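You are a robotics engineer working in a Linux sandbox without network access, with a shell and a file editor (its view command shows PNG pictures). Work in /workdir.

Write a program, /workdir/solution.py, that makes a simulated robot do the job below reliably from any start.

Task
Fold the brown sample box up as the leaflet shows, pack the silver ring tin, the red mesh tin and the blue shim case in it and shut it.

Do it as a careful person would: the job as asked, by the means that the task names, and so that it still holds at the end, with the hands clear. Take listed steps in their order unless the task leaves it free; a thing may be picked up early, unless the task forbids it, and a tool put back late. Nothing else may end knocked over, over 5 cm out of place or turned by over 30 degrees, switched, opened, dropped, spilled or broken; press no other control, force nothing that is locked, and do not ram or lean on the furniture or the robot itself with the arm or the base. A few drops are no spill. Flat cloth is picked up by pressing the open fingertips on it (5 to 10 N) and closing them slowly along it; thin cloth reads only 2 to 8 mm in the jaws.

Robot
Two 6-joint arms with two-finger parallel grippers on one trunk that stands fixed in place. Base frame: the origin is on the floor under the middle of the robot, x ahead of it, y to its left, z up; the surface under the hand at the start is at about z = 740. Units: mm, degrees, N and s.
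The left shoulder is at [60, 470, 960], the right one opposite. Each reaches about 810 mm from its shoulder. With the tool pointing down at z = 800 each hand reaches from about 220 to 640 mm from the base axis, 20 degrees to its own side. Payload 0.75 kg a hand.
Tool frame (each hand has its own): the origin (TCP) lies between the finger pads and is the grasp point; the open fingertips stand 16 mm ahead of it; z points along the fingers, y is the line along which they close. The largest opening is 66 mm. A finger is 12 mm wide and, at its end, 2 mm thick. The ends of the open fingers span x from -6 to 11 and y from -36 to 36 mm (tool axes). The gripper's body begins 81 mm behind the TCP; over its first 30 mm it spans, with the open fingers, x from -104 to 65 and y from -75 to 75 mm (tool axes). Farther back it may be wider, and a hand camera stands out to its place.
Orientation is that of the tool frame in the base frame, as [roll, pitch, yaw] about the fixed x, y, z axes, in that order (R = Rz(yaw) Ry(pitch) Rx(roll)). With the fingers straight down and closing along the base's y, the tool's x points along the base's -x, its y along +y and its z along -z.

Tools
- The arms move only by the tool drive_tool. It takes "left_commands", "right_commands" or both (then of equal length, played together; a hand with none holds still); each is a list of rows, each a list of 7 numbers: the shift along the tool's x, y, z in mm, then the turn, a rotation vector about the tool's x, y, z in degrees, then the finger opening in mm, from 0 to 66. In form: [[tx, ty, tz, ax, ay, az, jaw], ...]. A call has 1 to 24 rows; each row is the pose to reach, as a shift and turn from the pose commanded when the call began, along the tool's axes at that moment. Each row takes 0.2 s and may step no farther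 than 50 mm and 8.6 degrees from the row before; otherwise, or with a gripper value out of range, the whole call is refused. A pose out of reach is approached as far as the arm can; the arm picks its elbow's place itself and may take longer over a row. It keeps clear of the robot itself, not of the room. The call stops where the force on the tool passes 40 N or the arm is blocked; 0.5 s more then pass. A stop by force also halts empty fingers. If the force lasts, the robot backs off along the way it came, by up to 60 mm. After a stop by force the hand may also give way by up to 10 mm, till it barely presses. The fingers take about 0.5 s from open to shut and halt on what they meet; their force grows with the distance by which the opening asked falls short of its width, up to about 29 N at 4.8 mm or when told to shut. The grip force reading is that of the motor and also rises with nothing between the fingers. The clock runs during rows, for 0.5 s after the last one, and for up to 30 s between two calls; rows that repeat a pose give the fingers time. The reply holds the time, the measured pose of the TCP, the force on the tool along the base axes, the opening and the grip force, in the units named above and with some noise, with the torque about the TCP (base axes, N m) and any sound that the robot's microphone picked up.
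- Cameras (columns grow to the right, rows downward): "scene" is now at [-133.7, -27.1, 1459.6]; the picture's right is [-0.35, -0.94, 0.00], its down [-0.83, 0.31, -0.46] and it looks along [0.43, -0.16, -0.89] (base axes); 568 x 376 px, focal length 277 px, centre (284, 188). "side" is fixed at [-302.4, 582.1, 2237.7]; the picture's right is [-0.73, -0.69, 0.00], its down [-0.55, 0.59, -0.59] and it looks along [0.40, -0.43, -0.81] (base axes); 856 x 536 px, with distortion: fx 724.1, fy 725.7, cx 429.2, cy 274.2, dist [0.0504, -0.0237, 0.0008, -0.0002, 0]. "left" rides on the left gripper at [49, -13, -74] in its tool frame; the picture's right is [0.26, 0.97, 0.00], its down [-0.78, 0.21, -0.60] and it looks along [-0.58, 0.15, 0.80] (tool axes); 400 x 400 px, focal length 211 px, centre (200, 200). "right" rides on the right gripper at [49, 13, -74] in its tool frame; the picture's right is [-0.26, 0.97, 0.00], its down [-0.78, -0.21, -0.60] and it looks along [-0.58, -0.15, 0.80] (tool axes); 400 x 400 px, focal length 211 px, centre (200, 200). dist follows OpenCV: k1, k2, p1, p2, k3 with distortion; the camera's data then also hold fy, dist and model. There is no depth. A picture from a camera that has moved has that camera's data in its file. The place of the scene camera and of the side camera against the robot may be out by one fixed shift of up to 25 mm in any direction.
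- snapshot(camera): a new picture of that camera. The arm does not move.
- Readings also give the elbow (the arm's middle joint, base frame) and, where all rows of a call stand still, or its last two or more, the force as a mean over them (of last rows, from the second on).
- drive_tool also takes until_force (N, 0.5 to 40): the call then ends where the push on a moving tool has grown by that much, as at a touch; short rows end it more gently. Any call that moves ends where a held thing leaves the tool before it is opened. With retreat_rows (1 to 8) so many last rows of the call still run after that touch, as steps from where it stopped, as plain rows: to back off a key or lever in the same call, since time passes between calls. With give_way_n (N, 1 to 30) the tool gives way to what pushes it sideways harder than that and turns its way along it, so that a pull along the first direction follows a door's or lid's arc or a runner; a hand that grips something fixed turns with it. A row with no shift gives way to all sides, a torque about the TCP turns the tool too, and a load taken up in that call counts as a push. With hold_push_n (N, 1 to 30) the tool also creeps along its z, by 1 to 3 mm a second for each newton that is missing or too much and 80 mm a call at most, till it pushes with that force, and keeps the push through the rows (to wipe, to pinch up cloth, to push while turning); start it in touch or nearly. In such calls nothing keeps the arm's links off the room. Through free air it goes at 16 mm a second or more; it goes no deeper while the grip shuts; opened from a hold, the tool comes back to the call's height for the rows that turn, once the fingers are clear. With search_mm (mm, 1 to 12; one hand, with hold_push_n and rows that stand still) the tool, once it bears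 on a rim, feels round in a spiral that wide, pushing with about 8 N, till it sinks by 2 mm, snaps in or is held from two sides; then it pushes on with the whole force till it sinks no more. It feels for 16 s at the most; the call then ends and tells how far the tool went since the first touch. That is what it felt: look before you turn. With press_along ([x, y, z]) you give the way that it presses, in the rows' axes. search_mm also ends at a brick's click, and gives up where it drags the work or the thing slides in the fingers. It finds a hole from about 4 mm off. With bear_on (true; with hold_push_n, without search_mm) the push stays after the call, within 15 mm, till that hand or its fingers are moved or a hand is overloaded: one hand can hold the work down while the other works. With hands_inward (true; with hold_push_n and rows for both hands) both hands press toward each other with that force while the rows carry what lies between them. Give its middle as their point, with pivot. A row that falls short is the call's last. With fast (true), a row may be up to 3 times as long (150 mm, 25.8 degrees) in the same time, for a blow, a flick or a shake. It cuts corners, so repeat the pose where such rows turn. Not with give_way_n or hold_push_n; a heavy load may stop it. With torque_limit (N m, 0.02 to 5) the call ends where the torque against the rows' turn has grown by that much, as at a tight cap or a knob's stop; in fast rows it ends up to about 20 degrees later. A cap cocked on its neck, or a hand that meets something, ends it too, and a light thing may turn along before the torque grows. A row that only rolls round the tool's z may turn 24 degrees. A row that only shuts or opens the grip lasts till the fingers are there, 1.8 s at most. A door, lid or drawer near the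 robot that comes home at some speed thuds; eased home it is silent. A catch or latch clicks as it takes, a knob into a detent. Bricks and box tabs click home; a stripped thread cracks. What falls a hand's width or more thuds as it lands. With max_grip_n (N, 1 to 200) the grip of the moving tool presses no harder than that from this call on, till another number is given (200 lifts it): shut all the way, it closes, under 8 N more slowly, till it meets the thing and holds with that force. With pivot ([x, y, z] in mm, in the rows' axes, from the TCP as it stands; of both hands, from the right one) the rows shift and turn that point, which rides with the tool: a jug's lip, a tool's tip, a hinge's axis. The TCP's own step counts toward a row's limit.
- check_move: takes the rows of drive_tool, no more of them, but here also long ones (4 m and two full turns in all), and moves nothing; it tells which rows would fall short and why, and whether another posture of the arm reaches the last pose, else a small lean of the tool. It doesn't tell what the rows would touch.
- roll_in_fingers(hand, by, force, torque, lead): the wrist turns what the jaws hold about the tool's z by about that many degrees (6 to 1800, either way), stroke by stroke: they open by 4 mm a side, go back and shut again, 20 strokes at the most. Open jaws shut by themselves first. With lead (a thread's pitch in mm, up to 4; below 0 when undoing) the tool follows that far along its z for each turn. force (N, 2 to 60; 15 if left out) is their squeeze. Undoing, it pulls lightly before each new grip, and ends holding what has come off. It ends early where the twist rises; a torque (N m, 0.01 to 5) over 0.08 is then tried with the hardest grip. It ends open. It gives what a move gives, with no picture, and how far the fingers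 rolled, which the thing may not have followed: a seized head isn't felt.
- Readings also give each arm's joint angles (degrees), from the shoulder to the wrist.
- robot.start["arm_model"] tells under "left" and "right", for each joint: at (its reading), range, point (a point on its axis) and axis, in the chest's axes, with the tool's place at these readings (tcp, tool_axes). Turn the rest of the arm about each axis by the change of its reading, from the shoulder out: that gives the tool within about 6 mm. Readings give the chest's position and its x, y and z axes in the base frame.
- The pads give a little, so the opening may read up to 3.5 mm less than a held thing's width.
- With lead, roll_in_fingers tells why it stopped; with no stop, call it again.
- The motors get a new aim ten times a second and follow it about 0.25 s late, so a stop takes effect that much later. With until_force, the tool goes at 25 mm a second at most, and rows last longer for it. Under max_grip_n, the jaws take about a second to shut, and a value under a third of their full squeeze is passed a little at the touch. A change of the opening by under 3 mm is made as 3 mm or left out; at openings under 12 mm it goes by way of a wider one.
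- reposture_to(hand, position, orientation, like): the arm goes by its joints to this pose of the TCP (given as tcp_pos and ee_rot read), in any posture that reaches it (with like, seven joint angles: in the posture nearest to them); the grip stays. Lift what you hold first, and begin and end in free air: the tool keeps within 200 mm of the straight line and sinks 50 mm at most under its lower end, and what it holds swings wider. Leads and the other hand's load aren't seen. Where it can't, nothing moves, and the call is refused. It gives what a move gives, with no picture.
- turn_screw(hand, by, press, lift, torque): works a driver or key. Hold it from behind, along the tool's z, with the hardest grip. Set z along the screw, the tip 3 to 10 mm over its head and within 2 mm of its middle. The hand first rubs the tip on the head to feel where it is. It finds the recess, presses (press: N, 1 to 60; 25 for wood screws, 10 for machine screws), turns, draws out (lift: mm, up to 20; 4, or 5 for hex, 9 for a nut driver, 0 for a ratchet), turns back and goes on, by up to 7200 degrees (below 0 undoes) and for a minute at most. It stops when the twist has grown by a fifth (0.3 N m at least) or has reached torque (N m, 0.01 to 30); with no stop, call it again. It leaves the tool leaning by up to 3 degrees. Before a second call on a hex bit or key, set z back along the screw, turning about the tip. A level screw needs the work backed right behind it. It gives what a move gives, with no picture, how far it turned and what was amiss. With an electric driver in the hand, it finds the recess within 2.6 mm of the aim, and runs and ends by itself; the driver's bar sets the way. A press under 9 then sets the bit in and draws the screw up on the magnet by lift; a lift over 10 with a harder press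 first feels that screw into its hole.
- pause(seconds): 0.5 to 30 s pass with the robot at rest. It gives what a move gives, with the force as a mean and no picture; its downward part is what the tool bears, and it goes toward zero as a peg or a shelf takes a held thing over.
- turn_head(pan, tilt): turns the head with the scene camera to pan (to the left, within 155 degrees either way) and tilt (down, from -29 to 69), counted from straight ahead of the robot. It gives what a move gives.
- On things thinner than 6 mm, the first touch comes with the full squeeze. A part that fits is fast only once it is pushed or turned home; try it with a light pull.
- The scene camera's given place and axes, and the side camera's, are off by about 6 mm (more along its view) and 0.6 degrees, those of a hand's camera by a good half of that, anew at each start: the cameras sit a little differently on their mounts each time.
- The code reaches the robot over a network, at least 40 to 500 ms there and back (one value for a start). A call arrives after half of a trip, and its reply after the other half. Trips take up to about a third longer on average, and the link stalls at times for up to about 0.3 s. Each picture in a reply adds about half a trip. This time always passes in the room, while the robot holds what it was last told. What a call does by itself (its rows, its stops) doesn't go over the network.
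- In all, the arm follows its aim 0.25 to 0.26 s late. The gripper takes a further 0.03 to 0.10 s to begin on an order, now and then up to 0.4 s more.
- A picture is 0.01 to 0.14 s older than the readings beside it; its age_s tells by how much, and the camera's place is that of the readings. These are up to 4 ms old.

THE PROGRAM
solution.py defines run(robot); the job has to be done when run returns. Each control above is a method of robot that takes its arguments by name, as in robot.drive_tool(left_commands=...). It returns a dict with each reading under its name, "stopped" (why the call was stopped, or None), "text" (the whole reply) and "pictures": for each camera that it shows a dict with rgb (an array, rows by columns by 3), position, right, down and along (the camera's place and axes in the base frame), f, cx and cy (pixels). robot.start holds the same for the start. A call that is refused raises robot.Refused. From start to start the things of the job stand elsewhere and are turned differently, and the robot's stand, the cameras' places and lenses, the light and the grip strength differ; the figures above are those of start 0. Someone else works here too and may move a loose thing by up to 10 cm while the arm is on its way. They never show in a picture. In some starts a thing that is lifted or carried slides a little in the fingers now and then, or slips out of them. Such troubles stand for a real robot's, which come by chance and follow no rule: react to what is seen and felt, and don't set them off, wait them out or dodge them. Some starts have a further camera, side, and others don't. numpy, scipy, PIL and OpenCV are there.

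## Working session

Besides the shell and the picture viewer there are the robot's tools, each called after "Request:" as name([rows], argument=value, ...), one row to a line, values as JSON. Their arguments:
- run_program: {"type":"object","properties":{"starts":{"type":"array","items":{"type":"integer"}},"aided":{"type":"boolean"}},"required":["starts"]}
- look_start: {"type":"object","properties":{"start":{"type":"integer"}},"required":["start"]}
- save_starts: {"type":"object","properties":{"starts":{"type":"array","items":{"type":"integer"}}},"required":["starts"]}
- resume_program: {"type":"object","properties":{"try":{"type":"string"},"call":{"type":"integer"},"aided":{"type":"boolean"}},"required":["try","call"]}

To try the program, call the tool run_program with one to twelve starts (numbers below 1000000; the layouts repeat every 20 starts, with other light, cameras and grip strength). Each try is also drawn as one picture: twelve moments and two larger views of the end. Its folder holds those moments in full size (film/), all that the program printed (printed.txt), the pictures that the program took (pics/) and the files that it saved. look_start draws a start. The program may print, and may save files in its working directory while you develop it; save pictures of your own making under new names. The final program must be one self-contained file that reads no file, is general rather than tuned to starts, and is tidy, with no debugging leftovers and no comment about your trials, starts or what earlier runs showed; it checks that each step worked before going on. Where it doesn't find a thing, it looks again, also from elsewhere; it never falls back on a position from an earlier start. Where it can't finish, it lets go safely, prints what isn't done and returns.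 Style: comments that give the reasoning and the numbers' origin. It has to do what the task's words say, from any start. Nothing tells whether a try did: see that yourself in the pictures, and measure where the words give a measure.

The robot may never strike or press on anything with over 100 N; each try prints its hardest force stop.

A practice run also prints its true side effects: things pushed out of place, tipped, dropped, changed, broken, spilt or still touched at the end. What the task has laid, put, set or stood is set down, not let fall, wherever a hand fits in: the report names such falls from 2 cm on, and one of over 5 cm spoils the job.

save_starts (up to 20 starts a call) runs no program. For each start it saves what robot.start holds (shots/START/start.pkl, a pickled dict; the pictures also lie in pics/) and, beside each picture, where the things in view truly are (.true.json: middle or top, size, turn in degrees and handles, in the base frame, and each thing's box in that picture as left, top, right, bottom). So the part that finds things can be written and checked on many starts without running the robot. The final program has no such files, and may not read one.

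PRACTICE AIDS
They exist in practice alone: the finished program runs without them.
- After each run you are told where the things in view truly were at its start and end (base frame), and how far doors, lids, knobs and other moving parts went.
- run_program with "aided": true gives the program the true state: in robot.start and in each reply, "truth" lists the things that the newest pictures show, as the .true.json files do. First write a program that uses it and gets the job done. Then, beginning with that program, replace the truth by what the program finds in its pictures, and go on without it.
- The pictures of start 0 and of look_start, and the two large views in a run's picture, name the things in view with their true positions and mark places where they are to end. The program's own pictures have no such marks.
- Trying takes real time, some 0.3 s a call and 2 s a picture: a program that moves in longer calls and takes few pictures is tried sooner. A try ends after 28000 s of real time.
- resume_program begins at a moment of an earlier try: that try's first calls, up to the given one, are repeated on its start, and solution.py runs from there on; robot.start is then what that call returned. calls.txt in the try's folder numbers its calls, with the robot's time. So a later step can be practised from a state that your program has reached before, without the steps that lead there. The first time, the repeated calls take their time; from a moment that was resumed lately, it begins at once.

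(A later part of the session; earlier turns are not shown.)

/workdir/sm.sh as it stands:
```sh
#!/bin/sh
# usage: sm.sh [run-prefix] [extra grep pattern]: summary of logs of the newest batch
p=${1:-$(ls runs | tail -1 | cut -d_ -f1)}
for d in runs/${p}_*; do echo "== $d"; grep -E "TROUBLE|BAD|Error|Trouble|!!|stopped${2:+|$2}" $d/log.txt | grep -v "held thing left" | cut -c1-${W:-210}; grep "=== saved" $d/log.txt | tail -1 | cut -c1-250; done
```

Request:
run_program(starts=[47,48,49,50,51,52,53,54], aided=true)

```text
start 47: the program ran to its end; ended at 1532 s after 501 calls; force stops 0; side effects: none; picture: runs/074_start47/film.png
truly, at the start (base frame, mm): brown sample box middle [356.0, -162.0, 741.0], turned -81.0 degrees; silver ring tin middle [305.0, 53.0, 749.0], turned -78.0 degrees; brown sample box inside top [358.0, -162.0, 743.0], turned -81.0 degrees; red mesh tin middle [225.0, -379.0, 749.0], turned -78.0 degrees; blue shim case middle [497.0, 74.0, 749.0], turned -96.0 degrees; brown sample box left side middle [338.0, -50.0, 741.0], turned to 0.0 degrees (shut 90.0, open 0.0); brown sample box left back ear middle [427.0, -36.0, 741.0], turned to 0.0 degrees (shut 90.0, open 0.0); brown sample box left front ear middle [247.0, -65.0, 741.0], turned to -0.0 degrees (shut 90.0, open 0.0); brown sample box left lid wing middle [517.0, -32.0, 741.0], turned to 0.0 degrees (shut 90.0, open 0.0); brown sample box back wall middle [446.0, -148.0, 741.0], turned to -0.0 degrees (shut 90.0, open 0.0); brown sample box right side middle [374.0, -274.0, 741.0], turned to 0.0 degrees (shut 90.0, open 0.0); brown sample box front wall middle [267.0, -176.0, 741.0], turned to -0.0 degrees (shut 90.0, open 0.0); brown sample box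 wall top middle [242.0, -180.0, 741.0], turned to -0.0 degrees (shut 90.0, open 0.0); brown sample box right back ear middle [463.0, -259.0, 741.0], turned to 0.0 degrees (shut 90.0, open 0.0); brown sample box right front ear middle [283.0, -288.0, 741.0], turned to -0.0 degrees (shut 90.0, open 0.0); brown sample box lid middle [530.0, -134.0, 741.0], turned to -0.0 degrees (shut 90.0, open 0.0)
truly, at the end (base frame, mm): brown sample box middle [304.0, -10.0, 741.0], turned -80.0 degrees; silver ring tin middle [282.0, 37.0, 752.0], turned -49.0 degrees; brown sample box inside top [306.0, -10.0, 743.0], turned -80.0 degrees; red mesh tin middle [298.0, -64.0, 752.0], turned -34.0 degrees; blue shim case middle [335.0, -8.0, 752.0], turned -79.0 degrees; brown sample box left side middle [288.0, 80.0, 763.0], turned to 89.5 degrees (shut 90.0, open 0.0); brown sample box left lid wing middle [293.0, 75.0, 765.0], turned to 94.2 degrees (shut 90.0, open 0.0); brown sample box left back ear middle [357.0, 68.0, 763.0], turned to 89.4 degrees (shut 90.0, open 0.0); brown sample box left front ear middle [228.0, 42.0, 763.0], turned to 89.5 degrees (shut 90.0, open 0.0); brown sample box lid middle [310.0, -9.0, 781.0], turned to 94.1 degrees (shut 90.0, open 0.0); brown sample box right side middle [320.0, -100.0, 763.0], turned to 89.5 degrees (shut 90.0, open 0.0); brown sample box right lid wing middle [323.0, -93.0, 765.0], turned to 94.8 degrees (shut 90.0, open 0.0); brown sample box back wall middle [373.0, 2.0, 763.0], turned to 88.8 degrees (shut 90.0, open 0.0); brown sample box wall top middle [239.0, -22.0, 785.0], turned to 89.8 degrees (shut 90.0, open 0.0); brown sample box right front ear middle [251.0, -85.0, 763.0], turned to 89.5 degrees (shut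 90.0, open 0.0); brown sample box inner wall middle [243.0, -21.0, 763.0], turned to 89.3 degrees (shut 90.0, open 0.0)
truly, parts that move: brown sample box left side turns from 90 (shut) to 0 (open) degrees: 0 at the start, 0 to 146.1 on the way, 89.5 at the end; brown sample box left back ear turns from 90 (shut) to 0 (open) degrees: 0 at the start, -27.9 to 141 on the way, 89.4 at the end; brown sample box left front ear turns from 90 (shut) to 0 (open) degrees: -0 at the start, -27.9 to 142.8 on the way, 89.5 at the end; brown sample box left lid wing turns from 90 (shut) to 0 (open) degrees: 0 at the start, -0.5 to 158.5 on the way, 94.2 at the end; brown sample box back wall turns from 90 (shut) to 0 (open) degrees: -0 at the start, -0.6 to 90.6 on the way, 88.8 at the end; brown sample box right side turns from 90 (shut) to 0 (open) degrees: 0 at the start, 0 to 147.1 on the way, 89.5 at the end; brown sample box front wall turns from 90 (shut) to 0 (open) degrees: -0 at the start, -0.1 to 91.1 on the way, 89.3 at the end; brown sample box wall top turns from 90 (shut) to 0 (open) degrees: -0 at the start, -0.1 to 98 on the way, 89.8 at the end

start 48: the program ran to its end; ended at 1435 s after 496 calls; force stops 0; side effects: none; picture: runs/074_start48/film.png
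truly, at the start (base frame, mm): brown sample box middle [408.0, -148.0, 741.0], turned -109.0 degrees; silver ring tin middle [269.0, 112.0, 749.0], turned -74.0 degrees; brown sample box inside top [410.0, -148.0, 743.0], turned -109.0 degrees; red mesh tin middle [235.0, -368.0, 749.0], turned -123.0 degrees; blue shim case middle [526.0, 59.0, 749.0], turned -109.0 degrees; sample box leaflet middle [572.0, -550.0, 873.0], turned -86.0 degrees; brown sample box left front ear middle [356.0, -11.0, 741.0], turned to -0.0 degrees (shut 90.0, open 0.0); brown sample box right back ear middle [457.0, -283.0, 741.0], turned to 0.0 degrees (shut 90.0, open 0.0); brown sample box inner wall middle [275.0, -103.0, 741.0], turned to 0.0 degrees (shut 90.0, open 0.0); brown sample box wall top middle [298.0, -111.0, 741.0], turned to -0.0 degrees (shut 90.0, open 0.0); brown sample box right lid wing middle [545.0, -302.0, 741.0], turned to 0.0 degrees (shut 90.0, open 0.0); brown sample box right side middle [372.0, -255.0, 741.0], turned to 0.0 degrees (shut 90.0, open 0.0); brown sample box front wall middle [322.0, -119.0, 741.0], turned to -0.0 degrees (shut 90.0, open 0.0); brown sample box left side middle [444.0, -40.0, 741.0], turned to 0.0 degrees (shut 90.0, open 0.0); brown sample box right front ear middle [284.0, -225.0, 741.0], turned to -0.0 degrees (shut 90.0, open 0.0); brown sample box back wall middle [494.0, -177.0, 741.0], turned to -0.0 degrees (shut 90.0, open 0.0)
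truly, at the end (base frame, mm): brown sample box middle [302.0, -4.0, 741.0], turned -79.0 degrees; silver ring tin middle [277.0, 43.0, 752.0], turned -90.0 degrees; brown sample box inside top [303.0, -4.0, 743.0], turned -79.0 degrees; red mesh tin middle [294.0, -59.0, 752.0], turned -93.0 degrees; blue shim case middle [331.0, -6.0, 752.0], turned -79.0 degrees; brown sample box left side middle [285.0, 86.0, 763.0], turned to 89.5 degrees (shut 90.0, open 0.0); brown sample box left lid wing middle [289.0, 80.0, 765.0], turned to 96.2 degrees (shut 90.0, open 0.0); brown sample box left back ear middle [354.0, 74.0, 763.0], turned to 89.5 degrees (shut 90.0, open 0.0); brown sample box left front ear middle [225.0, 47.0, 763.0], turned to 89.5 degrees (shut 90.0, open 0.0); brown sample box lid middle [307.0, -3.0, 781.0], turned to 93.2 degrees (shut 90.0, open 0.0); brown sample box back wall middle [370.0, 8.0, 763.0], turned to 89.7 degrees (shut 90.0, open 0.0); brown sample box wall top middle [237.0, -16.0, 785.0], turned to 89.6 degrees (shut 90.0, open 0.0); brown sample box right side middle [318.0, -95.0, 763.0], turned to 89.5 degrees (shut 90.0, open 0.0); brown sample box right lid wing middle [321.0, -88.0, 765.0], turned to 94.7 degrees (shut 90.0, open 0.0); brown sample box right front ear middle [249.0, -80.0, 763.0], turned to 89.5 degrees (shut 90.0, open 0.0); brown sample box inner wall middle [240.0, -16.0, 763.0], turned to 89.5 degrees (shut 90.0, open 0.0)
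truly, parts that move: brown sample box left front ear turns from 90 (shut) to 0 (open) degrees: -0 at the start, -29 to 137.6 on the way, 89.5 at the end; brown sample box right back ear turns from 90 (shut) to 0 (open) degrees: 0 at the start, -36.3 to 141.3 on the way, 89.5 at the end; brown sample box inner wall turns from 90 (shut) to 0 (open) degrees: 0 at the start, 0 to 107.6 on the way, 89.5 at the end; brown sample box wall top turns from 90 (shut) to 0 (open) degrees: -0 at the start, -0 to 98 on the way, 89.6 at the end; brown sample box right lid wing turns from 90 (shut) to 0 (open) degrees: 0 at the start, 0 to 159.5 on the way, 94.7 at the end; brown sample box right side turns from 90 (shut) to 0 (open) degrees: 0 at the start, 0 to 148.4 on the way, 89.5 at the end; brown sample box front wall turns from 90 (shut) to 0 (open) degrees: -0 at the start, -0.1 to 91 on the way, 89.3 at the end; brown sample box left side turns from 90 (shut) to 0 (open) degrees: 0 at the start, 0 to 146.8 on the way, 89.5 at the end

start 49: the program ran to its end; ended at 1402 s after 481 calls; force stops 0; side effects: none; picture: runs/074_start49/film.png
truly, at the start (base frame, mm): brown sample box middle [325.0, -165.0, 741.0], turned -79.0 degrees; silver ring tin middle [277.0, 38.0, 749.0], turned -80.0 degrees; brown sample box inside top [327.0, -165.0, 743.0], turned -79.0 degrees; red mesh tin middle [280.0, -399.0, 749.0], turned -74.0 degrees; blue shim case middle [382.0, 138.0, 749.0], turned -104.0 degrees; brown sample box left side middle [304.0, -54.0, 741.0], turned to 0.0 degrees (shut 90.0, open 0.0); brown sample box left front ear middle [213.0, -72.0, 741.0], turned to -0.0 degrees (shut 90.0, open 0.0); brown sample box left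 back ear middle [393.0, -38.0, 741.0], turned to 0.0 degrees (shut 90.0, open 0.0); brown sample box front wall middle [236.0, -182.0, 741.0], turned to -0.0 degrees (shut 90.0, open 0.0); brown sample box right side middle [347.0, -276.0, 741.0], turned to 0.0 degrees (shut 90.0, open 0.0); brown sample box back wall middle [415.0, -148.0, 741.0], turned to -0.0 degrees (shut 90.0, open 0.0); brown sample box wall top middle [212.0, -187.0, 741.0], turned to -0.0 degrees (shut 90.0, open 0.0); brown sample box left lid wing middle [482.0, -31.0, 741.0], turned to 0.0 degrees (shut 90.0, open 0.0); brown sample box inner wall middle [188.0, -191.0, 741.0], turned to -0.0 degrees (shut 90.0, open 0.0); brown sample box right front ear middle [255.0, -294.0, 741.0], turned to -0.0 degrees (shut 90.0, open 0.0); brown sample box right back ear middle [435.0, -259.0, 741.0], turned to 0.0 degrees (shut 90.0, open 0.0)
truly, at the end (base frame, mm): brown sample box middle [298.0, -10.0, 741.0], turned -79.0 degrees; silver ring tin middle [275.0, 38.0, 752.0], turned -52.0 degrees; brown sample box inside top [300.0, -9.0, 743.0], turned -79.0 degrees; red mesh tin middle [293.0, -61.0, 752.0], turned -46.0 degrees; blue shim case middle [329.0, -10.0, 752.0], turned -79.0 degrees; brown sample box left side middle [281.0, 80.0, 763.0], turned to 89.7 degrees (shut 90.0, open 0.0); brown sample box left lid wing middle [288.0, 75.0, 765.0], turned to 97.3 degrees (shut 90.0, open 0.0); brown sample box left back ear middle [351.0, 69.0, 763.0], turned to 89.3 degrees (shut 90.0, open 0.0); brown sample box left front ear middle [222.0, 41.0, 763.0], turned to 89.5 degrees (shut 90.0, open 0.0); brown sample box right side middle [315.0, -100.0, 763.0], turned to 89.7 degrees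 (shut 90.0, open 0.0); brown sample box right lid wing middle [319.0, -93.0, 765.0], turned to 93.0 degrees (shut 90.0, open 0.0); brown sample box lid middle [305.0, -8.0, 781.0], turned to 95.6 degrees (shut 90.0, open 0.0); brown sample box right front ear middle [246.0, -85.0, 763.0], turned to 89.5 degrees (shut 90.0, open 0.0); brown sample box back wall middle [367.0, 3.0, 763.0], turned to 87.3 degrees (shut 90.0, open 0.0); brown sample box wall top middle [233.0, -22.0, 785.0], turned to 89.1 degrees (shut 90.0, open 0.0); brown sample box inner wall middle [237.0, -21.0, 763.0], turned to 90.0 degrees (shut 90.0, open 0.0)
truly, parts that move: brown sample box left side turns from 90 (shut) to 0 (open) degrees: 0 at the start, 0 to 145.7 on the way, 89.7 at the end; brown sample box left front ear turns from 90 (shut) to 0 (open) degrees: -0 at the start, -27.1 to 142.9 on the way, 89.5 at the end; brown sample box left back ear turns from 90 (shut) to 0 (open) degrees: 0 at the start, -27.1 to 141.1 on the way, 89.3 at the end; brown sample box front wall turns from 90 (shut) to 0 (open) degrees: -0 at the start, -0.1 to 90.9 on the way, 89.3 at the end; brown sample box right side turns from 90 (shut) to 0 (open) degrees: 0 at the start, 0 to 149.9 on the way, 89.7 at the end; brown sample box back wall turns from 90 (shut) to 0 (open) degrees: -0 at the start, -0.6 to 90.6 on the way, 87.3 at the end; brown sample box wall top turns from 90 (shut) to 0 (open) degrees: -0 at the start, -0 to 97.7 on the way, 89.1 at the end; brown sample box left lid wing turns from 90 (shut) to 0 (open) degrees: 0 at the start, 0 to 164.1 on the way, 97.3 at the end

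start 50: the program ran to its end; ended at 1557 s after 507 calls; force stops 0; side effects: none; picture: runs/074_start50/film.png
truly, at the start (base frame, mm): brown sample box middle [324.0, -160.0, 741.0], turned -86.0 degrees; silver ring tin middle [245.0, 66.0, 749.0], turned -106.0 degrees; brown sample box inside top [326.0, -159.0, 743.0], turned -86.0 degrees; red mesh tin middle [239.0, -352.0, 749.0], turned -112.0 degrees; blue shim case middle [418.0, 80.0, 749.0], turned -67.0 degrees; sample box leaflet middle [576.0, -540.0, 873.0], turned -83.0 degrees; brown sample box left side middle [316.0, -47.0, 741.0], turned to 0.0 degrees (shut 90.0, open 0.0); brown sample box right back ear middle [422.0, -266.0, 741.0], turned to 0.0 degrees (shut 90.0, open 0.0); brown sample box left front ear middle [223.0, -54.0, 741.0], turned to -0.0 degrees (shut 90.0, open 0.0); brown sample box right side middle [332.0, -272.0, 741.0], turned to 0.0 degrees (shut 90.0, open 0.0); brown sample box left back ear middle [405.0, -40.0, 741.0], turned to 0.0 degrees (shut 90.0, open 0.0); brown sample box right lid wing middle [510.0, -249.0, 741.0], turned to 0.0 degrees (shut 90.0, open 0.0); brown sample box right front ear middle [240.0, -279.0, 741.0], turned to -0.0 degrees (shut 90.0, open 0.0); brown sample box front wall middle [233.0, -166.0, 741.0], turned to -0.0 degrees (shut 90.0, open 0.0); brown sample box wall top middle [208.0, -168.0, 741.0], turned to -0.0 degrees (shut 90.0, open 0.0); brown sample box back wall middle [414.0, -153.0, 741.0], turned to -0.0 degrees (shut 90.0, open 0.0)
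truly, at the end (base frame, mm): brown sample box middle [310.0, 4.0, 741.0], turned -79.0 degrees; silver ring tin middle [290.0, 46.0, 752.0], turned -122.0 degrees; brown sample box inside top [312.0, 5.0, 743.0], turned -79.0 degrees; red mesh tin middle [305.0, -46.0, 752.0], turned -82.0 degrees; blue shim case middle [340.0, 4.0, 752.0], turned -79.0 degrees; brown sample box left side middle [294.0, 94.0, 763.0], turned to 89.5 degrees (shut 90.0, open 0.0); brown sample box left lid wing middle [299.0, 89.0, 766.0], turned to 95.7 degrees (shut 90.0, open 0.0); brown sample box left back ear middle [363.0, 82.0, 763.0], turned to 89.4 degrees (shut 90.0, open 0.0); brown sample box left front ear middle [234.0, 56.0, 763.0], turned to 89.5 degrees (shut 90.0, open 0.0); brown sample box lid middle [316.0, 5.0, 782.0], turned to 93.8 degrees (shut 90.0, open 0.0); brown sample box wall top middle [245.0, -8.0, 785.0], turned to 88.3 degrees (shut 90.0, open 0.0); brown sample box back wall middle [379.0, 17.0, 763.0], turned to 88.8 degrees (shut 90.0, open 0.0); brown sample box inner wall middle [249.0, -7.0, 764.0], turned to 90.7 degrees (shut 90.0, open 0.0); brown sample box lid flap middle [253.0, -6.0, 762.0], turned to 86.1 degrees (shut 90.0, open 0.0); brown sample box right side middle [327.0, -86.0, 763.0], turned to 89.5 degrees (shut 90.0, open 0.0); brown sample box front wall middle [242.0, -8.0, 763.0], turned to 89.3 degrees (shut 90.0, open 0.0)
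truly, parts that move: brown sample box left side turns from 90 (shut) to 0 (open) degrees: 0 at the start, 0 to 149.8 on the way, 89.5 at the end; brown sample box right back ear turns from 90 (shut) to 0 (open) degrees: 0 at the start, -31.9 to 139.9 on the way, 89.4 at the end; brown sample box left front ear turns from 90 (shut) to 0 (open) degrees: -0 at the start, -41.8 to 143.6 on the way, 89.5 at the end; brown sample box right side turns from 90 (shut) to 0 (open) degrees: 0 at the start, 0 to 147.4 on the way, 89.5 at the end; brown sample box left back ear turns from 90 (shut) to 0 (open) degrees: 0 at the start, -41.7 to 138.3 on the way, 89.4 at the end; brown sample box right lid wing turns from 90 (shut) to 0 (open) degrees: 0 at the start, 0 to 162.4 on the way, 96.9 at the end; brown sample box right front ear turns from 90 (shut) to 0 (open) degrees: -0 at the start, -32 to 140.2 on the way, 89.5 at the end; brown sample box front wall turns from 90 (shut) to 0 (open) degrees: -0 at the start, -0.1 to 90.7 on the way, 89.3 at the end
crease_back: the lid does not stand off the bench

start 51: the program ran to its end; ended at 1763 s after 584 calls; force stops 1, the hardest at 46 N; side effects: sample box front is still touched; picture: runs/074_start51/film.png
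truly, at the start (base frame, mm): brown sample box middle [314.0, -179.0, 741.0], turned -62.0 degrees; silver ring tin middle [223.0, 87.0, 749.0], turned -93.0 degrees; brown sample box inside top [316.0, -178.0, 743.0], turned -62.0 degrees; red mesh tin middle [247.0, -387.0, 749.0], turned -98.0 degrees; blue shim case middle [449.0, 100.0, 749.0], turned -47.0 degrees; brown sample box left back ear middle [339.0, -37.0, 741.0], turned to 0.0 degrees (shut 90.0, open 0.0); brown sample box left lid wing middle [422.0, -3.0, 741.0], turned to 0.0 degrees (shut 90.0, open 0.0); brown sample box left side middle [260.0, -80.0, 741.0], turned to 0.0 degrees (shut 90.0, open 0.0); brown sample box back wall middle [394.0, -136.0, 741.0], turned to -0.0 degrees (shut 90.0, open 0.0); brown sample box right side middle [368.0, -278.0, 741.0], turned to 0.0 degrees (shut 90.0, open 0.0); brown sample box lid middle [469.0, -95.0, 741.0], turned to -0.0 degrees (shut 90.0, open 0.0); brown sample box right front ear middle [286.0, -323.0, 741.0], turned to -0.0 degrees (shut 90.0, open 0.0); brown sample box right back ear middle [447.0, -235.0, 741.0], turned to 0.0 degrees (shut 90.0, open 0.0); brown sample box lid flap middle [540.0, -56.0, 741.0], turned to 0.0 degrees (shut 90.0, open 0.0); brown sample box front wall middle [234.0, -222.0, 741.0], turned to -0.0 degrees (shut 90.0, open 0.0); brown sample box wall top middle [212.0, -234.0, 741.0], turned to -0.0 degrees (shut 90.0, open 0.0)
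truly, at the end (base frame, mm): brown sample box middle [266.0, 18.0, 741.0], turned -75.0 degrees; silver ring tin middle [241.0, 60.0, 752.0], turned 164.0 degrees; brown sample box inside top [268.0, 19.0, 743.0], turned -75.0 degrees; red mesh tin middle [262.0, -35.0, 752.0], turned -52.0 degrees; blue shim case middle [294.0, 18.0, 752.0], turned -76.0 degrees; brown sample box left lid wing middle [391.0, 141.0, 800.0], turned to 88.0 degrees (shut 90.0, open 0.0); brown sample box left side middle [243.0, 107.0, 763.0], turned to 89.4 degrees (shut 90.0, open 0.0); brown sample box left back ear middle [316.0, 101.0, 763.0], turned to 83.3 degrees (shut 90.0, open 0.0); brown sample box lid flap middle [462.0, 70.0, 845.0], turned to 65.7 degrees (shut 90.0, open 0.0); brown sample box lid middle [421.0, 59.0, 786.0], turned to 38.6 degrees (shut 90.0, open 0.0); brown sample box back wall middle [354.0, 41.0, 743.0], turned to 3.0 degrees (shut 90.0, open 0.0); brown sample box wall top middle [202.0, 2.0, 785.0], turned to 87.4 degrees (shut 90.0, open 0.0); brown sample box inner wall middle [206.0, 2.0, 764.0], turned to 91.7 degrees (shut 90.0, open 0.0); brown sample box front wall middle [199.0, 1.0, 763.0], turned to 89.3 degrees (shut 90.0, open 0.0); brown sample box right side middle [290.0, -70.0, 763.0], turned to 89.7 degrees (shut 90.0, open 0.0); brown sample box right back ear middle [348.0, -30.0, 763.0], turned to 86.3 degrees (shut 90.0, open 0.0)
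truly, parts that move: brown sample box left back ear turns from 90 (shut) to 0 (open) degrees: 0 at the start, -26 to 140.8 on the way, 83.3 at the end; brown sample box left lid wing turns from 90 (shut) to 0 (open) degrees: 0 at the start, -0.2 to 149 on the way, 88 at the end; brown sample box left side turns from 90 (shut) to 0 (open) degrees: 0 at the start, 0 to 145.3 on the way, 89.4 at the end; brown sample box back wall turns from 90 (shut) to 0 (open) degrees: -0 at the start, -1.3 to 5.6 on the way, 3 at the end; brown sample box right side turns from 90 (shut) to 0 (open) degrees: 0 at the start, 0 to 147.4 on the way, 89.7 at the end; brown sample box lid turns from 90 (shut) to 0 (open) degrees: -0 at the start, -2 to 92.2 on the way, 38.6 at the end; brown sample box right front ear turns from 90 (shut) to 0 (open) degrees: -0 at the start, -31.8 to 141.6 on the way, 89.5 at the end; brown sample box right back ear turns from 90 (shut) to 0 (open) degrees: 0 at the start, -31.7 to 145.7 on the way, 86.3 at the end
fold_front: stopped in row 4 (left hand): the force on the tool passed its limit at 46 N (the readings are from after the stop); the commanded pose is now the measured one
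shut: the box is not to be seen
shut: the lid has sprung open
shut: the box is not to be seen
shut: the lid has sprung open

start 52: the program ran to its end; ended at 1507 s after 532 calls; force stops 0; side effects: none; picture: runs/074_start52/film.png
truly, at the start (base frame, mm): brown sample box middle [384.0, -180.0, 741.0], turned -82.0 degrees; silver ring tin middle [246.0, 71.0, 749.0], turned -68.0 degrees; brown sample box inside top [386.0, -179.0, 743.0], turned -82.0 degrees; red mesh tin middle [338.0, -389.0, 749.0], turned -99.0 degrees; blue shim case middle [490.0, 48.0, 749.0], turned -115.0 degrees; brown sample box left side middle [369.0, -68.0, 741.0], turned to 0.0 degrees (shut 90.0, open 0.0); brown sample box left front ear middle [277.0, -80.0, 741.0], turned to -0.0 degrees (shut 90.0, open 0.0); brown sample box left back ear middle [459.0, -56.0, 741.0], turned to 0.0 degrees (shut 90.0, open 0.0); brown sample box right front ear middle [307.0, -304.0, 741.0], turned to -0.0 degrees (shut 90.0, open 0.0); brown sample box right side middle [399.0, -292.0, 741.0], turned to 0.0 degrees (shut 90.0, open 0.0); brown sample box left lid wing middle [548.0, -54.0, 741.0], turned to 0.0 degrees (shut 90.0, open 0.0); brown sample box right back ear middle [488.0, -280.0, 741.0], turned to 0.0 degrees (shut 90.0, open 0.0); brown sample box front wall middle [294.0, -192.0, 741.0], turned to -0.0 degrees (shut 90.0, open 0.0); brown sample box back wall middle [474.0, -168.0, 741.0], turned to -0.0 degrees (shut 90.0, open 0.0); brown sample box wall top middle [269.0, -195.0, 741.0], turned to -0.0 degrees (shut 90.0, open 0.0); sample box leaflet middle [605.0, -540.0, 873.0], turned -95.0 degrees
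truly, at the end (base frame, mm): brown sample box middle [298.0, 5.0, 741.0], turned -79.0 degrees; silver ring tin middle [272.0, 53.0, 752.0], turned -143.0 degrees; brown sample box inside top [300.0, 5.0, 743.0], turned -79.0 degrees; red mesh tin middle [295.0, -48.0, 752.0], turned -128.0 degrees; blue shim case middle [327.0, 22.0, 752.0], turned -71.0 degrees; brown sample box left lid wing middle [344.0, 101.0, 836.0], turned to 96.1 degrees (shut 90.0, open 0.0); brown sample box left side middle [280.0, 95.0, 763.0], turned to 89.6 degrees (shut 90.0, open 0.0); brown sample box left back ear middle [351.0, 84.0, 763.0], turned to 86.5 degrees (shut 90.0, open 0.0); brown sample box lid flap middle [350.0, 15.0, 913.0], turned to 20.9 degrees (shut 90.0, open 0.0); brown sample box lid middle [376.0, 21.0, 837.0], turned to 53.4 degrees (shut 90.0, open 0.0); brown sample box left front ear middle [221.0, 55.0, 763.0], turned to 89.5 degrees (shut 90.0, open 0.0); brown sample box back wall middle [379.0, 21.0, 758.0], turned to 51.5 degrees (shut 90.0, open 0.0); brown sample box wall top middle [234.0, -8.0, 785.0], turned to 88.5 degrees (shut 90.0, open 0.0); brown sample box right lid wing middle [378.0, -68.0, 836.0], turned to 87.8 degrees (shut 90.0, open 0.0); brown sample box right side middle [317.0, -85.0, 763.0], turned to 89.2 degrees (shut 90.0, open 0.0); brown sample box inner wall middle [237.0, -7.0, 764.0], turned to 90.6 degrees (shut 90.0, open 0.0)
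truly, parts that move: brown sample box left side turns from 90 (shut) to 0 (open) degrees: 0 at the start, 0 to 146.6 on the way, 89.6 at the end; brown sample box left front ear turns from 90 (shut) to 0 (open) degrees: -0 at the start, -28 to 139.9 on the way, 89.5 at the end; brown sample box left back ear turns from 90 (shut) to 0 (open) degrees: 0 at the start, -27.9 to 141.5 on the way, 86.5 at the end; brown sample box right front ear turns from 90 (shut) to 0 (open) degrees: -0 at the start, -27.9 to 139.7 on the way, 89.5 at the end; brown sample box right side turns from 90 (shut) to 0 (open) degrees: 0 at the start, 0 to 146.4 on the way, 89.2 at the end; brown sample box left lid wing turns from 90 (shut) to 0 (open) degrees: 0 at the start, 0 to 163.8 on the way, 96.1 at the end; brown sample box right back ear turns from 90 (shut) to 0 (open) degrees: 0 at the start, -27.9 to 140.8 on the way, 86.2 at the end; brown sample box front wall turns from 90 (shut) to 0 (open) degrees: -0 at the start, -0.1 to 91.3 on the way, 89.3 at the end
shut: the box has moved
shut: the lid has sprung open
shut: the lid has sprung open
shut: the lid has sprung open

start 53: the program ran to its end; ended at 1416 s after 508 calls; force stops 0; side effects: none; picture: runs/074_start53/film.png
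truly, at the start (base frame, mm): brown sample box middle [374.0, -135.0, 741.0], turned -95.0 degrees; silver ring tin middle [300.0, 104.0, 749.0], turned -88.0 degrees; brown sample box inside top [376.0, -135.0, 743.0], turned -95.0 degrees; red mesh tin middle [312.0, -331.0, 749.0], turned -108.0 degrees; blue shim case middle [373.0, 88.0, 749.0], turned -101.0 degrees; brown sample box right back ear middle [453.0, -256.0, 741.0], turned to 0.0 degrees (shut 90.0, open 0.0); brown sample box right side middle [364.0, -247.0, 741.0], turned to 0.0 degrees (shut 90.0, open 0.0); brown sample box left front ear middle [293.0, -13.0, 741.0], turned to -0.0 degrees (shut 90.0, open 0.0); brown sample box left side middle [385.0, -22.0, 741.0], turned to 0.0 degrees (shut 90.0, open 0.0); brown sample box right lid wing middle [543.0, -254.0, 741.0], turned to 0.0 degrees (shut 90.0, open 0.0); sample box leaflet middle [580.0, -521.0, 873.0], turned -106.0 degrees; brown sample box left back ear middle [475.0, -31.0, 741.0], turned to 0.0 degrees (shut 90.0, open 0.0); brown sample box right front ear middle [271.0, -238.0, 741.0], turned to -0.0 degrees (shut 90.0, open 0.0); brown sample box back wall middle [465.0, -143.0, 741.0], turned to -0.0 degrees (shut 90.0, open 0.0); brown sample box front wall middle [284.0, -126.0, 741.0], turned to -0.0 degrees (shut 90.0, open 0.0); brown sample box lid middle [550.0, -151.0, 741.0], turned to -0.0 degrees (shut 90.0, open 0.0)
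truly, at the end (base frame, mm): brown sample box middle [297.0, -3.0, 741.0], turned -78.0 degrees; silver ring tin middle [274.0, 42.0, 752.0], turned -74.0 degrees; brown sample box inside top [298.0, -3.0, 743.0], turned -78.0 degrees; red mesh tin middle [292.0, -56.0, 752.0], turned 176.0 degrees; blue shim case middle [325.0, -1.0, 752.0], turned -79.0 degrees; brown sample box left side middle [278.0, 87.0, 763.0], turned to 89.6 degrees (shut 90.0, open 0.0); brown sample box left lid wing middle [284.0, 81.0, 766.0], turned to 98.3 degrees (shut 90.0, open 0.0); brown sample box left back ear middle [348.0, 76.0, 763.0], turned to 89.3 degrees (shut 90.0, open 0.0); brown sample box left front ear middle [219.0, 47.0, 763.0], turned to 89.5 degrees (shut 90.0, open 0.0); brown sample box lid middle [304.0, -2.0, 782.0], turned to 94.6 degrees (shut 90.0, open 0.0); brown sample box back wall middle [365.0, 11.0, 763.0], turned to 87.2 degrees (shut 90.0, open 0.0); brown sample box wall top middle [232.0, -17.0, 785.0], turned to 89.6 degrees (shut 90.0, open 0.0); brown sample box right side middle [315.0, -93.0, 763.0], turned to 89.9 degrees (shut 90.0, open 0.0); brown sample box right lid wing middle [319.0, -86.0, 766.0], turned to 94.4 degrees (shut 90.0, open 0.0); brown sample box right front ear middle [245.0, -80.0, 763.0], turned to 89.5 degrees (shut 90.0, open 0.0); brown sample box lid flap middle [240.0, -15.0, 763.0], turned to 85.0 degrees (shut 90.0, open 0.0)
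truly, parts that move: brown sample box right back ear turns from 90 (shut) to 0 (open) degrees: 0 at the start, -32.5 to 143 on the way, 89.3 at the end; brown sample box right side turns from 90 (shut) to 0 (open) degrees: 0 at the start, 0 to 147.6 on the way, 89.9 at the end; brown sample box left front ear turns from 90 (shut) to 0 (open) degrees: -0 at the start, -27.9 to 141.7 on the way, 89.5 at the end; brown sample box left side turns from 90 (shut) to 0 (open) degrees: 0 at the start, 0 to 146.5 on the way, 89.6 at the end; brown sample box right lid wing turns from 90 (shut) to 0 (open) degrees: 0 at the start, 0 to 158.9 on the way, 94.4 at the end; brown sample box left back ear turns from 90 (shut) to 0 (open) degrees: 0 at the start, -27.9 to 140.3 on the way, 89.3 at the end; brown sample box right front ear turns from 90 (shut) to 0 (open) degrees: -0 at the start, -32.5 to 139.6 on the way, 89.5 at the end; brown sample box back wall turns from 90 (shut) to 0 (open) degrees: -0 at the start, -0.7 to 90.6 on the way, 87.2 at the end

start 54: the program ran to its end; ended at 1436 s after 502 calls; force stops 0; side effects: none; picture: runs/074_start54/film.png
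truly, at the start (base frame, mm): brown sample box middle [385.0, -159.0, 741.0], turned -95.0 degrees; silver ring tin middle [326.0, 136.0, 749.0], turned -80.0 degrees; brown sample box inside top [387.0, -159.0, 743.0], turned -95.0 degrees; red mesh tin middle [303.0, -395.0, 749.0], turned -93.0 degrees; blue shim case middle [403.0, 78.0, 749.0], turned -102.0 degrees; brown sample box left front ear middle [303.0, -38.0, 741.0], turned to -0.0 degrees (shut 90.0, open 0.0); brown sample box left side middle [395.0, -46.0, 741.0], turned to 0.0 degrees (shut 90.0, open 0.0); brown sample box left back ear middle [485.0, -54.0, 741.0], turned to 0.0 degrees (shut 90.0, open 0.0); sample box leaflet middle [510.0, -526.0, 873.0], turned -88.0 degrees; brown sample box front wall middle [295.0, -151.0, 741.0], turned to -0.0 degrees (shut 90.0, open 0.0); brown sample box wall top middle [270.0, -148.0, 741.0], turned to -0.0 degrees (shut 90.0, open 0.0); brown sample box inner wall middle [246.0, -146.0, 741.0], turned to 0.0 degrees (shut 90.0, open 0.0); brown sample box back wall middle [475.0, -167.0, 741.0], turned to -0.0 degrees (shut 90.0, open 0.0); brown sample box left lid wing middle [573.0, -72.0, 741.0], turned to 0.0 degrees (shut 90.0, open 0.0); brown sample box right back ear middle [465.0, -279.0, 741.0], turned to 0.0 degrees (shut 90.0, open 0.0); brown sample box right side middle [375.0, -271.0, 741.0], turned to 0.0 degrees (shut 90.0, open 0.0)
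truly, at the end (base frame, mm): brown sample box middle [301.0, 1.0, 741.0], turned -79.0 degrees; silver ring tin middle [277.0, 48.0, 752.0], turned -110.0 degrees; brown sample box inside top [302.0, 1.0, 743.0], turned -79.0 degrees; red mesh tin middle [294.0, -54.0, 752.0], turned -76.0 degrees; blue shim case middle [329.0, 0.0, 752.0], turned -79.0 degrees; brown sample box left side middle [283.0, 91.0, 763.0], turned to 89.6 degrees (shut 90.0, open 0.0); brown sample box left lid wing middle [289.0, 86.0, 765.0], turned to 95.3 degrees (shut 90.0, open 0.0); brown sample box left back ear middle [353.0, 80.0, 763.0], turned to 89.4 degrees (shut 90.0, open 0.0); brown sample box left front ear middle [224.0, 52.0, 763.0], turned to 89.5 degrees (shut 90.0, open 0.0); brown sample box lid middle [307.0, 2.0, 781.0], turned to 94.9 degrees (shut 90.0, open 0.0); brown sample box back wall middle [369.0, 14.0, 763.0], turned to 88.0 degrees (shut 90.0, open 0.0); brown sample box wall top middle [236.0, -12.0, 785.0], turned to 89.0 degrees (shut 90.0, open 0.0); brown sample box right side middle [318.0, -89.0, 763.0], turned to 89.6 degrees (shut 90.0, open 0.0); brown sample box inner wall middle [240.0, -11.0, 764.0], turned to 90.0 degrees (shut 90.0, open 0.0); brown sample box lid flap middle [244.0, -10.0, 761.0], turned to 84.8 degrees (shut 90.0, open 0.0); brown sample box front wall middle [233.0, -12.0, 763.0], turned to 89.3 degrees (shut 90.0, open 0.0)
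truly, parts that move: brown sample box left front ear turns from 90 (shut) to 0 (open) degrees: -0 at the start, -27.1 to 140 on the way, 89.5 at the end; brown sample box left side turns from 90 (shut) to 0 (open) degrees: 0 at the start, 0 to 145.7 on the way, 89.6 at the end; brown sample box left back ear turns from 90 (shut) to 0 (open) degrees: 0 at the start, -27.1 to 142 on the way, 89.4 at the end; brown sample box front wall turns from 90 (shut) to 0 (open) degrees: -0 at the start, -0.1 to 91 on the way, 89.3 at the end; brown sample box wall top turns from 90 (shut) to 0 (open) degrees: -0 at the start, -0.1 to 98.2 on the way, 89 at the end; brown sample box inner wall turns from 90 (shut) to 0 (open) degrees: 0 at the start, 0 to 105.1 on the way, 90 at the end; brown sample box back wall turns from 90 (shut) to 0 (open) degrees: -0 at the start, -0.6 to 90.6 on the way, 88 at the end; brown sample box left lid wing turns from 90 (shut) to 0 (open) degrees: 0 at the start, -0.4 to 160.2 on the way, 95.3 at the end
```

```bash
cd /workdir && W=170 ./sm.sh 074 | grep -v "=== saved" | cut -c1-170; clean() { sed -e 's/front=[0-9?]* inner=[0-9?]* lbe=[0-9?]*//' -e 's/lfe=[0-9?]*//; s/rbe=.*rs=[0-9?]*//; s/top=.*//; s/ls=[0-9?]*//' ; }; awk '/###### 11/,/###### 12/' runs/074_start52/log.txt | clean | cut -c1-200
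```

```text
== runs/074_start47
[299]   !! drive_tool ['heard: click, click']
== runs/074_start48
[300]   !! drive_tool ['heard: click, click']
[365] gauge {'back': (12, 11, 13.7), 'flap': (60, 75, 62.6)} BAD 1
== runs/074_start49
[248] gauge {'top': (24, 19, 8.5)} BAD 1
[284]   !! drive_tool ['heard: click, click']
== runs/074_start50
[295]   !! drive_tool ['heard: click, click']
[330] TROUBLE crease_back the lid does not stand off the bench T[316, -174, 742] 49 t0 front=89 inner=87 lbe=82 lfe=90? ls=90 rbe=83? rfe=90 rs=90 top=92
== runs/074_start51
[302]   !! drive_tool ['heard: click, click']
[305]   !! drive_tool ['stopped in row 4 (left hand): the force on the tool passed its limit at 46 N (the readings are from after the stop); the commanded pose is now the
[305] TROUBLE fold_front stopped in row 4 (left hand): the force on the tool passed its limit at 46 N (the readings are from after the stop); the commanded pose is now th
[317] gauge {'front': (90, 88, 89.3), 'top': (90, 65, 87.7)} BAD 2
[360] gauge {'back': (12, 9, -1.3)} BAD 1
[373] gauge {'back': (9, 8, -1.2), 'left wing': (94, 87, 88.1)} BAD 1
[386] gauge {'back': (8, 7, -1.2), 'flap': (60, 78, 65.5)} BAD 2
[412] gauge {'back': (7, 9, -1.1), 'right wing': (94, 59, 56.0)} BAD 2
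[425] gauge {'back': (9, 9, -1.0), 'right wing': (101, 102, 103.0)} BAD 1
[442] gauge {'back': (47, 31, 5.6)} BAD 1
[499] gauge {'back': (31, 25, 5.6), 'lid': (0, 1, 43.1)} BAD 1
[535] TROUBLE shut the box is not to be seen T[275, 10, 741] 13 t0 back=3 flap=66? front=89 inner=91 lbe=83 lfe=90? ls=89 lw=88 lid=33 rbe=86 rfe=90 rs=90 rw=91? top=88
[538] gauge {'back': (88, 25, 2.8), 'lid': (90, 36, 33.4)} BAD 1
[538] TROUBLE shut the lid has sprung open T[275, 10, 741] 13 t0 back=3 flap=66 front=89? inner=91 lbe=83 lfe=90? ls=89 lw=88 lid=33 rbe=86 rfe=90? rs=90 rw=91 top=88
[541] gauge {'back': (25, 32, 2.8), 'lid': (36, 0, 33.4)} BAD 1
[576] gauge {'back': (88, 35, 3.0), 'lid': (90, 30, 38.6)} BAD 1
[578] gauge {'back': (35, 35, 3.0), 'lid': (30, 30, 38.6)} BAD 1
[580] gauge {'back': (35, 35, 3.0), 'lid': (30, 30, 38.6)} BAD 2
[580] TROUBLE shut the box is not to be seen T[266, 18, 741] 15 t0 back=3 flap=66 front=89 inner=92 lbe=83 lfe=90? ls=89 lw=88 lid=39 rbe=86? rfe=90 rs=90 rw=91? top=87
[583] gauge {'back': (35, 25, 3.0), 'lid': (30, 32, 38.6)} BAD 2
[583] TROUBLE shut the lid has sprung open T[266, 18, 741] 15 t0 back=3 flap=66 front=89? inner=92 lbe=83 lfe=90? ls=89 lw=88 lid=39 rbe=86 rfe=90? rs=90 rw=91 top=87
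    raise Trouble("the lid has sprung open")
sol.Trouble: the lid has sprung open
== runs/074_start52
[296]   !! drive_tool ['heard: click, click']
[520] TROUBLE shut the box has moved T[298, 5, 741] 11 t0 back=52 flap=21 front=89 inner=91 lbe=86 lfe=90 ls=90 lw=96 lid=53 rbe=89? rfe=90 rs=89? rw=88? top=88
[525] TROUBLE shut the lid has sprung open T[298, 5, 741] 11 t0 back=52 flap=21 front=89? inner=91 lbe=86 lfe=90? ls=90 lw=96 lid=53 rbe=86 rfe=90? rs=89 rw=88 top=88
[528] TROUBLE shut the lid has sprung open T[298, 5, 741] 11 t0 back=52 flap=21 front=89? inner=91 lbe=86 lfe=90? ls=90 lw=96 lid=53 rbe=86 rfe=90? rs=89 rw=88 top=88
[531] TROUBLE shut the lid has sprung open T[298, 5, 741] 11 t0 back=52 flap=21 front=89? inner=91 lbe=86 lfe=90? ls=90 lw=96 lid=53 rbe=86 rfe=90? rs=89 rw=88 top=88
    raise Trouble("the lid has sprung open")
sol.Trouble: the lid has sprung open
== runs/074_start53
[309]   !! drive_tool ['heard: click, click']
[472] gauge {'back': (45, 37, 45.8), 'lid': (0, 14, 0.6)} BAD 1
== runs/074_start54
[295]   !! drive_tool ['heard: click, click']
[354] gauge {'back': (12, 15, 14.1), 'flap': (60, 55, 63.0)} BAD 1
[349] ###### 11 the flap
[349] flap 30 -12 36 1
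[349] choose pressing_pose 10.28 [25, 0, -90]
[353] under l tip [223.8  36.7  23. ] err [-10.8   2.6  -0. ] F [-2.1 10.1  2.8] jaw 66.0 T[322, -179, 741] 49 t0 back=15    lw=96  
[355] pinned l tip [228.7  35.7  21.5] err [-5.9  1.7 -1.5] F [-0.8  4.9  0.2] jaw 66.0 T[324, -181, 760] 51 t15 back=15 flap=33    lw=96  
[356] folded l tip [222.1  36.1  28.8] err [ 1.5  3.6 -7. ] F [  6.2 -14.2  -4.6] jaw 40.7 T[324, -181, 760] 51 t15 back=15 flap=92    lw=96  
[356] homed l tip [222.1  36.1  28.8] err [ 1.5  3.6 -7. ] F [  6.2 -14.2  -4.6] jaw 40.7 T[324, -181, 760] 51 t15 back=15 flap=92    lw=96  
[357] held l tip [222.   36.1  28.9] err [ 1.4  3.7 -6.9] F [  6.  -12.7  -6.2] jaw 41.0 T[324, -181, 760] 51 t15 back=15 flap=92    lw=96  
[358] released l tip [246.5  34.5  51.6] err [-4.3  2.1 -5.7] F [-0.6 -1.2 -4.5] jaw 39.8 T[324, -181, 760] 51 t15 back=15 flap=49    lw=96  
[362] locate [ 2.6 -4.4  1.3] [ 320.4 -187.8   50.7] 0.94 120 T[324, -183, 741] 51 t0 back=16 flap=49    lw=96  
[362] gauge {'back': (15, 15, 15.7), 'flap': (60, 50, 49.3)}  2
[362] locate [1.4 0.5 0. ] [ 320.3 -187.9   50.7] 0.96 123 T[324, -183, 741] 51 t0 back=16 flap=49    lw=96  
[362] === saved s11 call 362 t 1094.2 T[324, -183, 741] 51 t0 back=16 flap=49    lw=96  
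[362] ###### 12 the right wing
```

```bash
cd /workdir && cat > cl.sh <<'EOF'
#!/bin/sh
# usage: cl.sh run_dir from to : cleaned log between step numbers
awk "/###### $2 /,/###### $3 /" runs/$1/log.txt | sed -e 's/front=[0-9?]* inner=[0-9?]* lbe=[0-9?]*//' -e 's/lfe=[0-9?]*//; s/rbe=.*rs=[0-9?]*//; s/top=[0-9?]*//; s/ls=[0-9?]*//; s/  */ /g' | cut -c1-${W:-190}
EOF
chmod +x cl.sh; ./cl.sh 074_start51 9 10; ./cl.sh 074_start50 9 10; ./cl.sh 074_start51 13 14
```

```text
[337] ###### 9 the back wall's crease
[339] locate [-0.3 -1.1 1.7] [436.7 -44.5 17. ] 0.97 172 T[435, -49, 742] 17 t0 
[342] dragged r tip [-202.5 -138.8 28.7] err [-0.8 -0.4 0.7] F [ 4.5 3.7 -4.1] jaw 8.8 T[310, -178, 743] 50 t0 
[345] locate [-3. -0.1 -0.1] [ 312. -175.9 49.9] 0.99 140 T[310, -178, 742] 50 t0 
[348] fork (-1, 30)
[349] tilted r tip [-71.3 -15.5 28.9] err [-0.7 -0.5 0.5] F [ 4.9 -0.5 -4.6] jaw 8.5 T[308, -181, 755] 50 t9 
[352] under l tip [194.7 85.1 19.4] err [-0.4 0.5 0.9] F [2.6 8.4 2.4] jaw 65.8 T[308, -182, 755] 50 t9 lid=-2 
[353] lowered l tip [194.7 85.1 18.5] err [-0.4 0.5 0. ] F [2.5 8.1 1.5] jaw 66.0 T[309, -181, 742] 49 t0 lid=2 
[354] raised l tip [ 21.2 121.6 112.6] err [-7.1 1.6 2.1] F [6.2 8.3 0.3] jaw 65.8 T[309, -178, 742] 51 t0 lid=2? 
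[355] laid back l tip [196.4 109.4 7.1] err [-0.4 0.6 1.1] F [-1.3 -0.3 6.5] jaw 14.8 T[309, -178, 742] 50 t0 
[356] released l tip [197.4 124.4 23.2] err [ 1.5 0.4 -1.3] F [-2.8 -6.9 -6.1] jaw 49.9 T[308, -177, 742] 51 t0 lid=13 
[360] locate [-1.2 1.2 0.9] [ 310.8 -174.7 50.8] 0.86 198 T[308, -177, 742] 51 t0 lid=13 
[360] gauge {'back': (12, 9, -1.3)} BAD 1
[360] locate [ 1.6 -0.5 -0. ] [ 310.8 -174.7 50.8] 0.85 197 T[308, -177, 742] 51 t0 lid=13 
[360] === saved s09 call 360 t 1130.1 T[308, -177, 742] 51 t0 lid=13 
[360] ###### 10 the left wing
[306] ###### 9 the back wall's crease
[308] locate [-0.7 -1.3 0.2] [444.2 -34.7 20.6] 0.97 143 T[447, -35, 742] 21 t0 
[311] dragged r tip [-218.9 -127.9 27.8] err [-0.2 -0.1 -0.2] F [ 4. 3.3 -5. ] jaw 8.9 T[316, -172, 743] 50 t0 
[314] locate [-1.6 -1.3 -0.3] [ 313.4 -172.5 49.7] 0.96 134 T[316, -172, 742] 50 t0 
[317] fork (1, 30)
[318] tilted r tip [-71.8 -14.7 29. ] err [-1.1 0.3 0.6] F [ 5.4 0.1 -4.9] jaw 8.6 T[313, -174, 755] 50 t9 
[321] under l tip [194.5 85.6 20.1] err [-0.5 1. 1.7] F [2.5 7.6 2.7] jaw 65.9 T[314, -175, 755] 50 t9 lid=-2 
[322] lowered l tip [195.1 85.2 19.6] err [0.1 0.5 1.1] F [1.5 7.7 3. ] jaw 65.9 T[316, -176, 742] 49 t0 
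[323] raised l tip [ 18.5 123.4 112.2] err [-9.8 3.3 1.7] F [6.4 8.6 1. ] jaw 65.9 T[317, -175, 742] 49 t0 
[324] laid back l tip [198.2 111.2 5.8] err [ 1.4 2.4 -0.2] F [-0.3 2. 8.7] jaw 15.1 T[317, -174, 742] 49 t0 
[325] released l tip [195.9 124.6 23.7] err [ 0.1 0.5 -0.8] F [-1.7 -7.7 -4.9] jaw 50.2 T[317, -174, 742] 49 t0 
[330] locate [ 3.2 -1.6 -0.5] [ 316.6 -174.1 49.2] 0.98 244 T[316, -174, 742] 49 t0 
[330] gauge {'back': (12, 0, -0.0)} 1
[330] locate [-0.2 0.2 -0.1] [ 316.8 -173.9 49.2] 0.99 242 T[316, -174, 742] 49 t0 
[330] TROUBLE crease_back the lid does not stand off the bench T[316, -174, 742] 49 t0 
[334] locate [-2.6 0.2 -0.4] [ 314.1 -173.7 48.8] 0.96 131 T[316, -174, 742] 49 t0 
[337] fork (1, 30)
[338] tilted r tip [-71.4 -14.8 28.7] err [-0.7 0.2 0.3] F [ 5.3 0.5 -5.8] jaw 8.6 T[314, -175, 754] 49 t9 
[341] under l tip [194.2 84.3 19.1] err [-0.8 -0.3 0.6] F [1.8 8.7 2.8] jaw 65.9 T[314, -176, 754] 49 t9 lid=-2 
[342] lowered l tip [194.6 83.9 18.8] err [-0.4 -0.7 0.3] F [1.2 8.4 2. ] jaw 65.9 T[316, -176, 742] 48 t0 lid=2 
[343] raised l tip [ 23.9 121.5 111.1] err [-4.4 1.5 0.7] F [7.8 8.2 1. ] jaw 65.9 T[316, -176, 743] 49 t1 back=83 lw=4 lid=21 
[344] laid back l tip [196.7 110.5 5.8] err [-0.1 1.7 -0.2] F [0.5 2.9 8.5] jaw 15.7 T[316, -175, 742] 49 t0 back=83? lid=4 
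[345] released l tip [195.5 124.1 22. ] err [-0.3 0.1 -2.5] F [-2.2 -7.8 -4.8] jaw 49.7 T[316, -175, 742] 49 t0 back=83? lid=5 
[350] locate [ 2.7 -1.2 0.1] [ 316.8 -175. 48.8] 0.97 208 T[316, -175, 741] 49 t0 back=8 lid=5 
[350] gauge {'back': (12, 12, 8.5)} 1
[350] locate [ 0. -0.6 -0. ] [ 316.8 -175. 48.8] 0.97 208 T[316, -175, 741] 49 t0 back=8 lid=5 
[350] === saved s09 call 350 t 1108.8 T[316, -175, 741] 49 t0 back=8 lid=5 
[350] ###### 10 the left wing
[425] ###### 13 the back wall
[427] locate [-0.1 1.8 -0.5] [308.1 1.4 11. ] 0.92 168 T[305, -3, 742] 11 t0 flap=66? lw=88? lid=13 rw=103 
[431] fork (1, 30)
[431] travel raise_back 1 35.05
[434] under l tip [194.1 50.5 19.1] err [0.7 0.5 1.3] F [-6.4 7.6 2.5] jaw 66.0 T[309, -1, 742] 11 t0 flap=66 lw=88 lid=14 rw=103? 
[435] raised l tip [ 36.4 89.7 111.2] err [8.2 4.4 0.7] F [ 8.7 -3.9 -1.5] jaw 66.0 T[302, 4, 746] 14 t3 flap=66 lw=88 lid=92 rw=103? 
[437] released l tip [155. 86.8 143. ] err [-0.5 -0.3 -0.8] F [ 6.8 -7.3 -1.9] jaw 66.0 T[303, 2, 742] 12 t0 flap=59 lw=88 lid=44 rw=103? 
[440] travel look_from 2 50
[442] locate [-2.5 0.8 1.5] [305.6 2.2 12.4] 0.7 74 T[303, 2, 741] 12 t0 back=6 flap=59 lw=88 lid=43 rw=103 
[442] gauge {'back': (47, 31, 5.6)} BAD 1
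[442] locate [-1.7 1.6 0.1] [303.9 6.3 12.8] 0.92 91 T[303, 2, 741] 12 t0 back=6 flap=59 lw=88 lid=43 rw=103 
[442] === saved s13 call 442 t 1424.4 T[303, 2, 741] 12 t0 back=6 flap=59 lw=88 lid=43 rw=103 
[442] ###### 14 packing the silver ring tin
```

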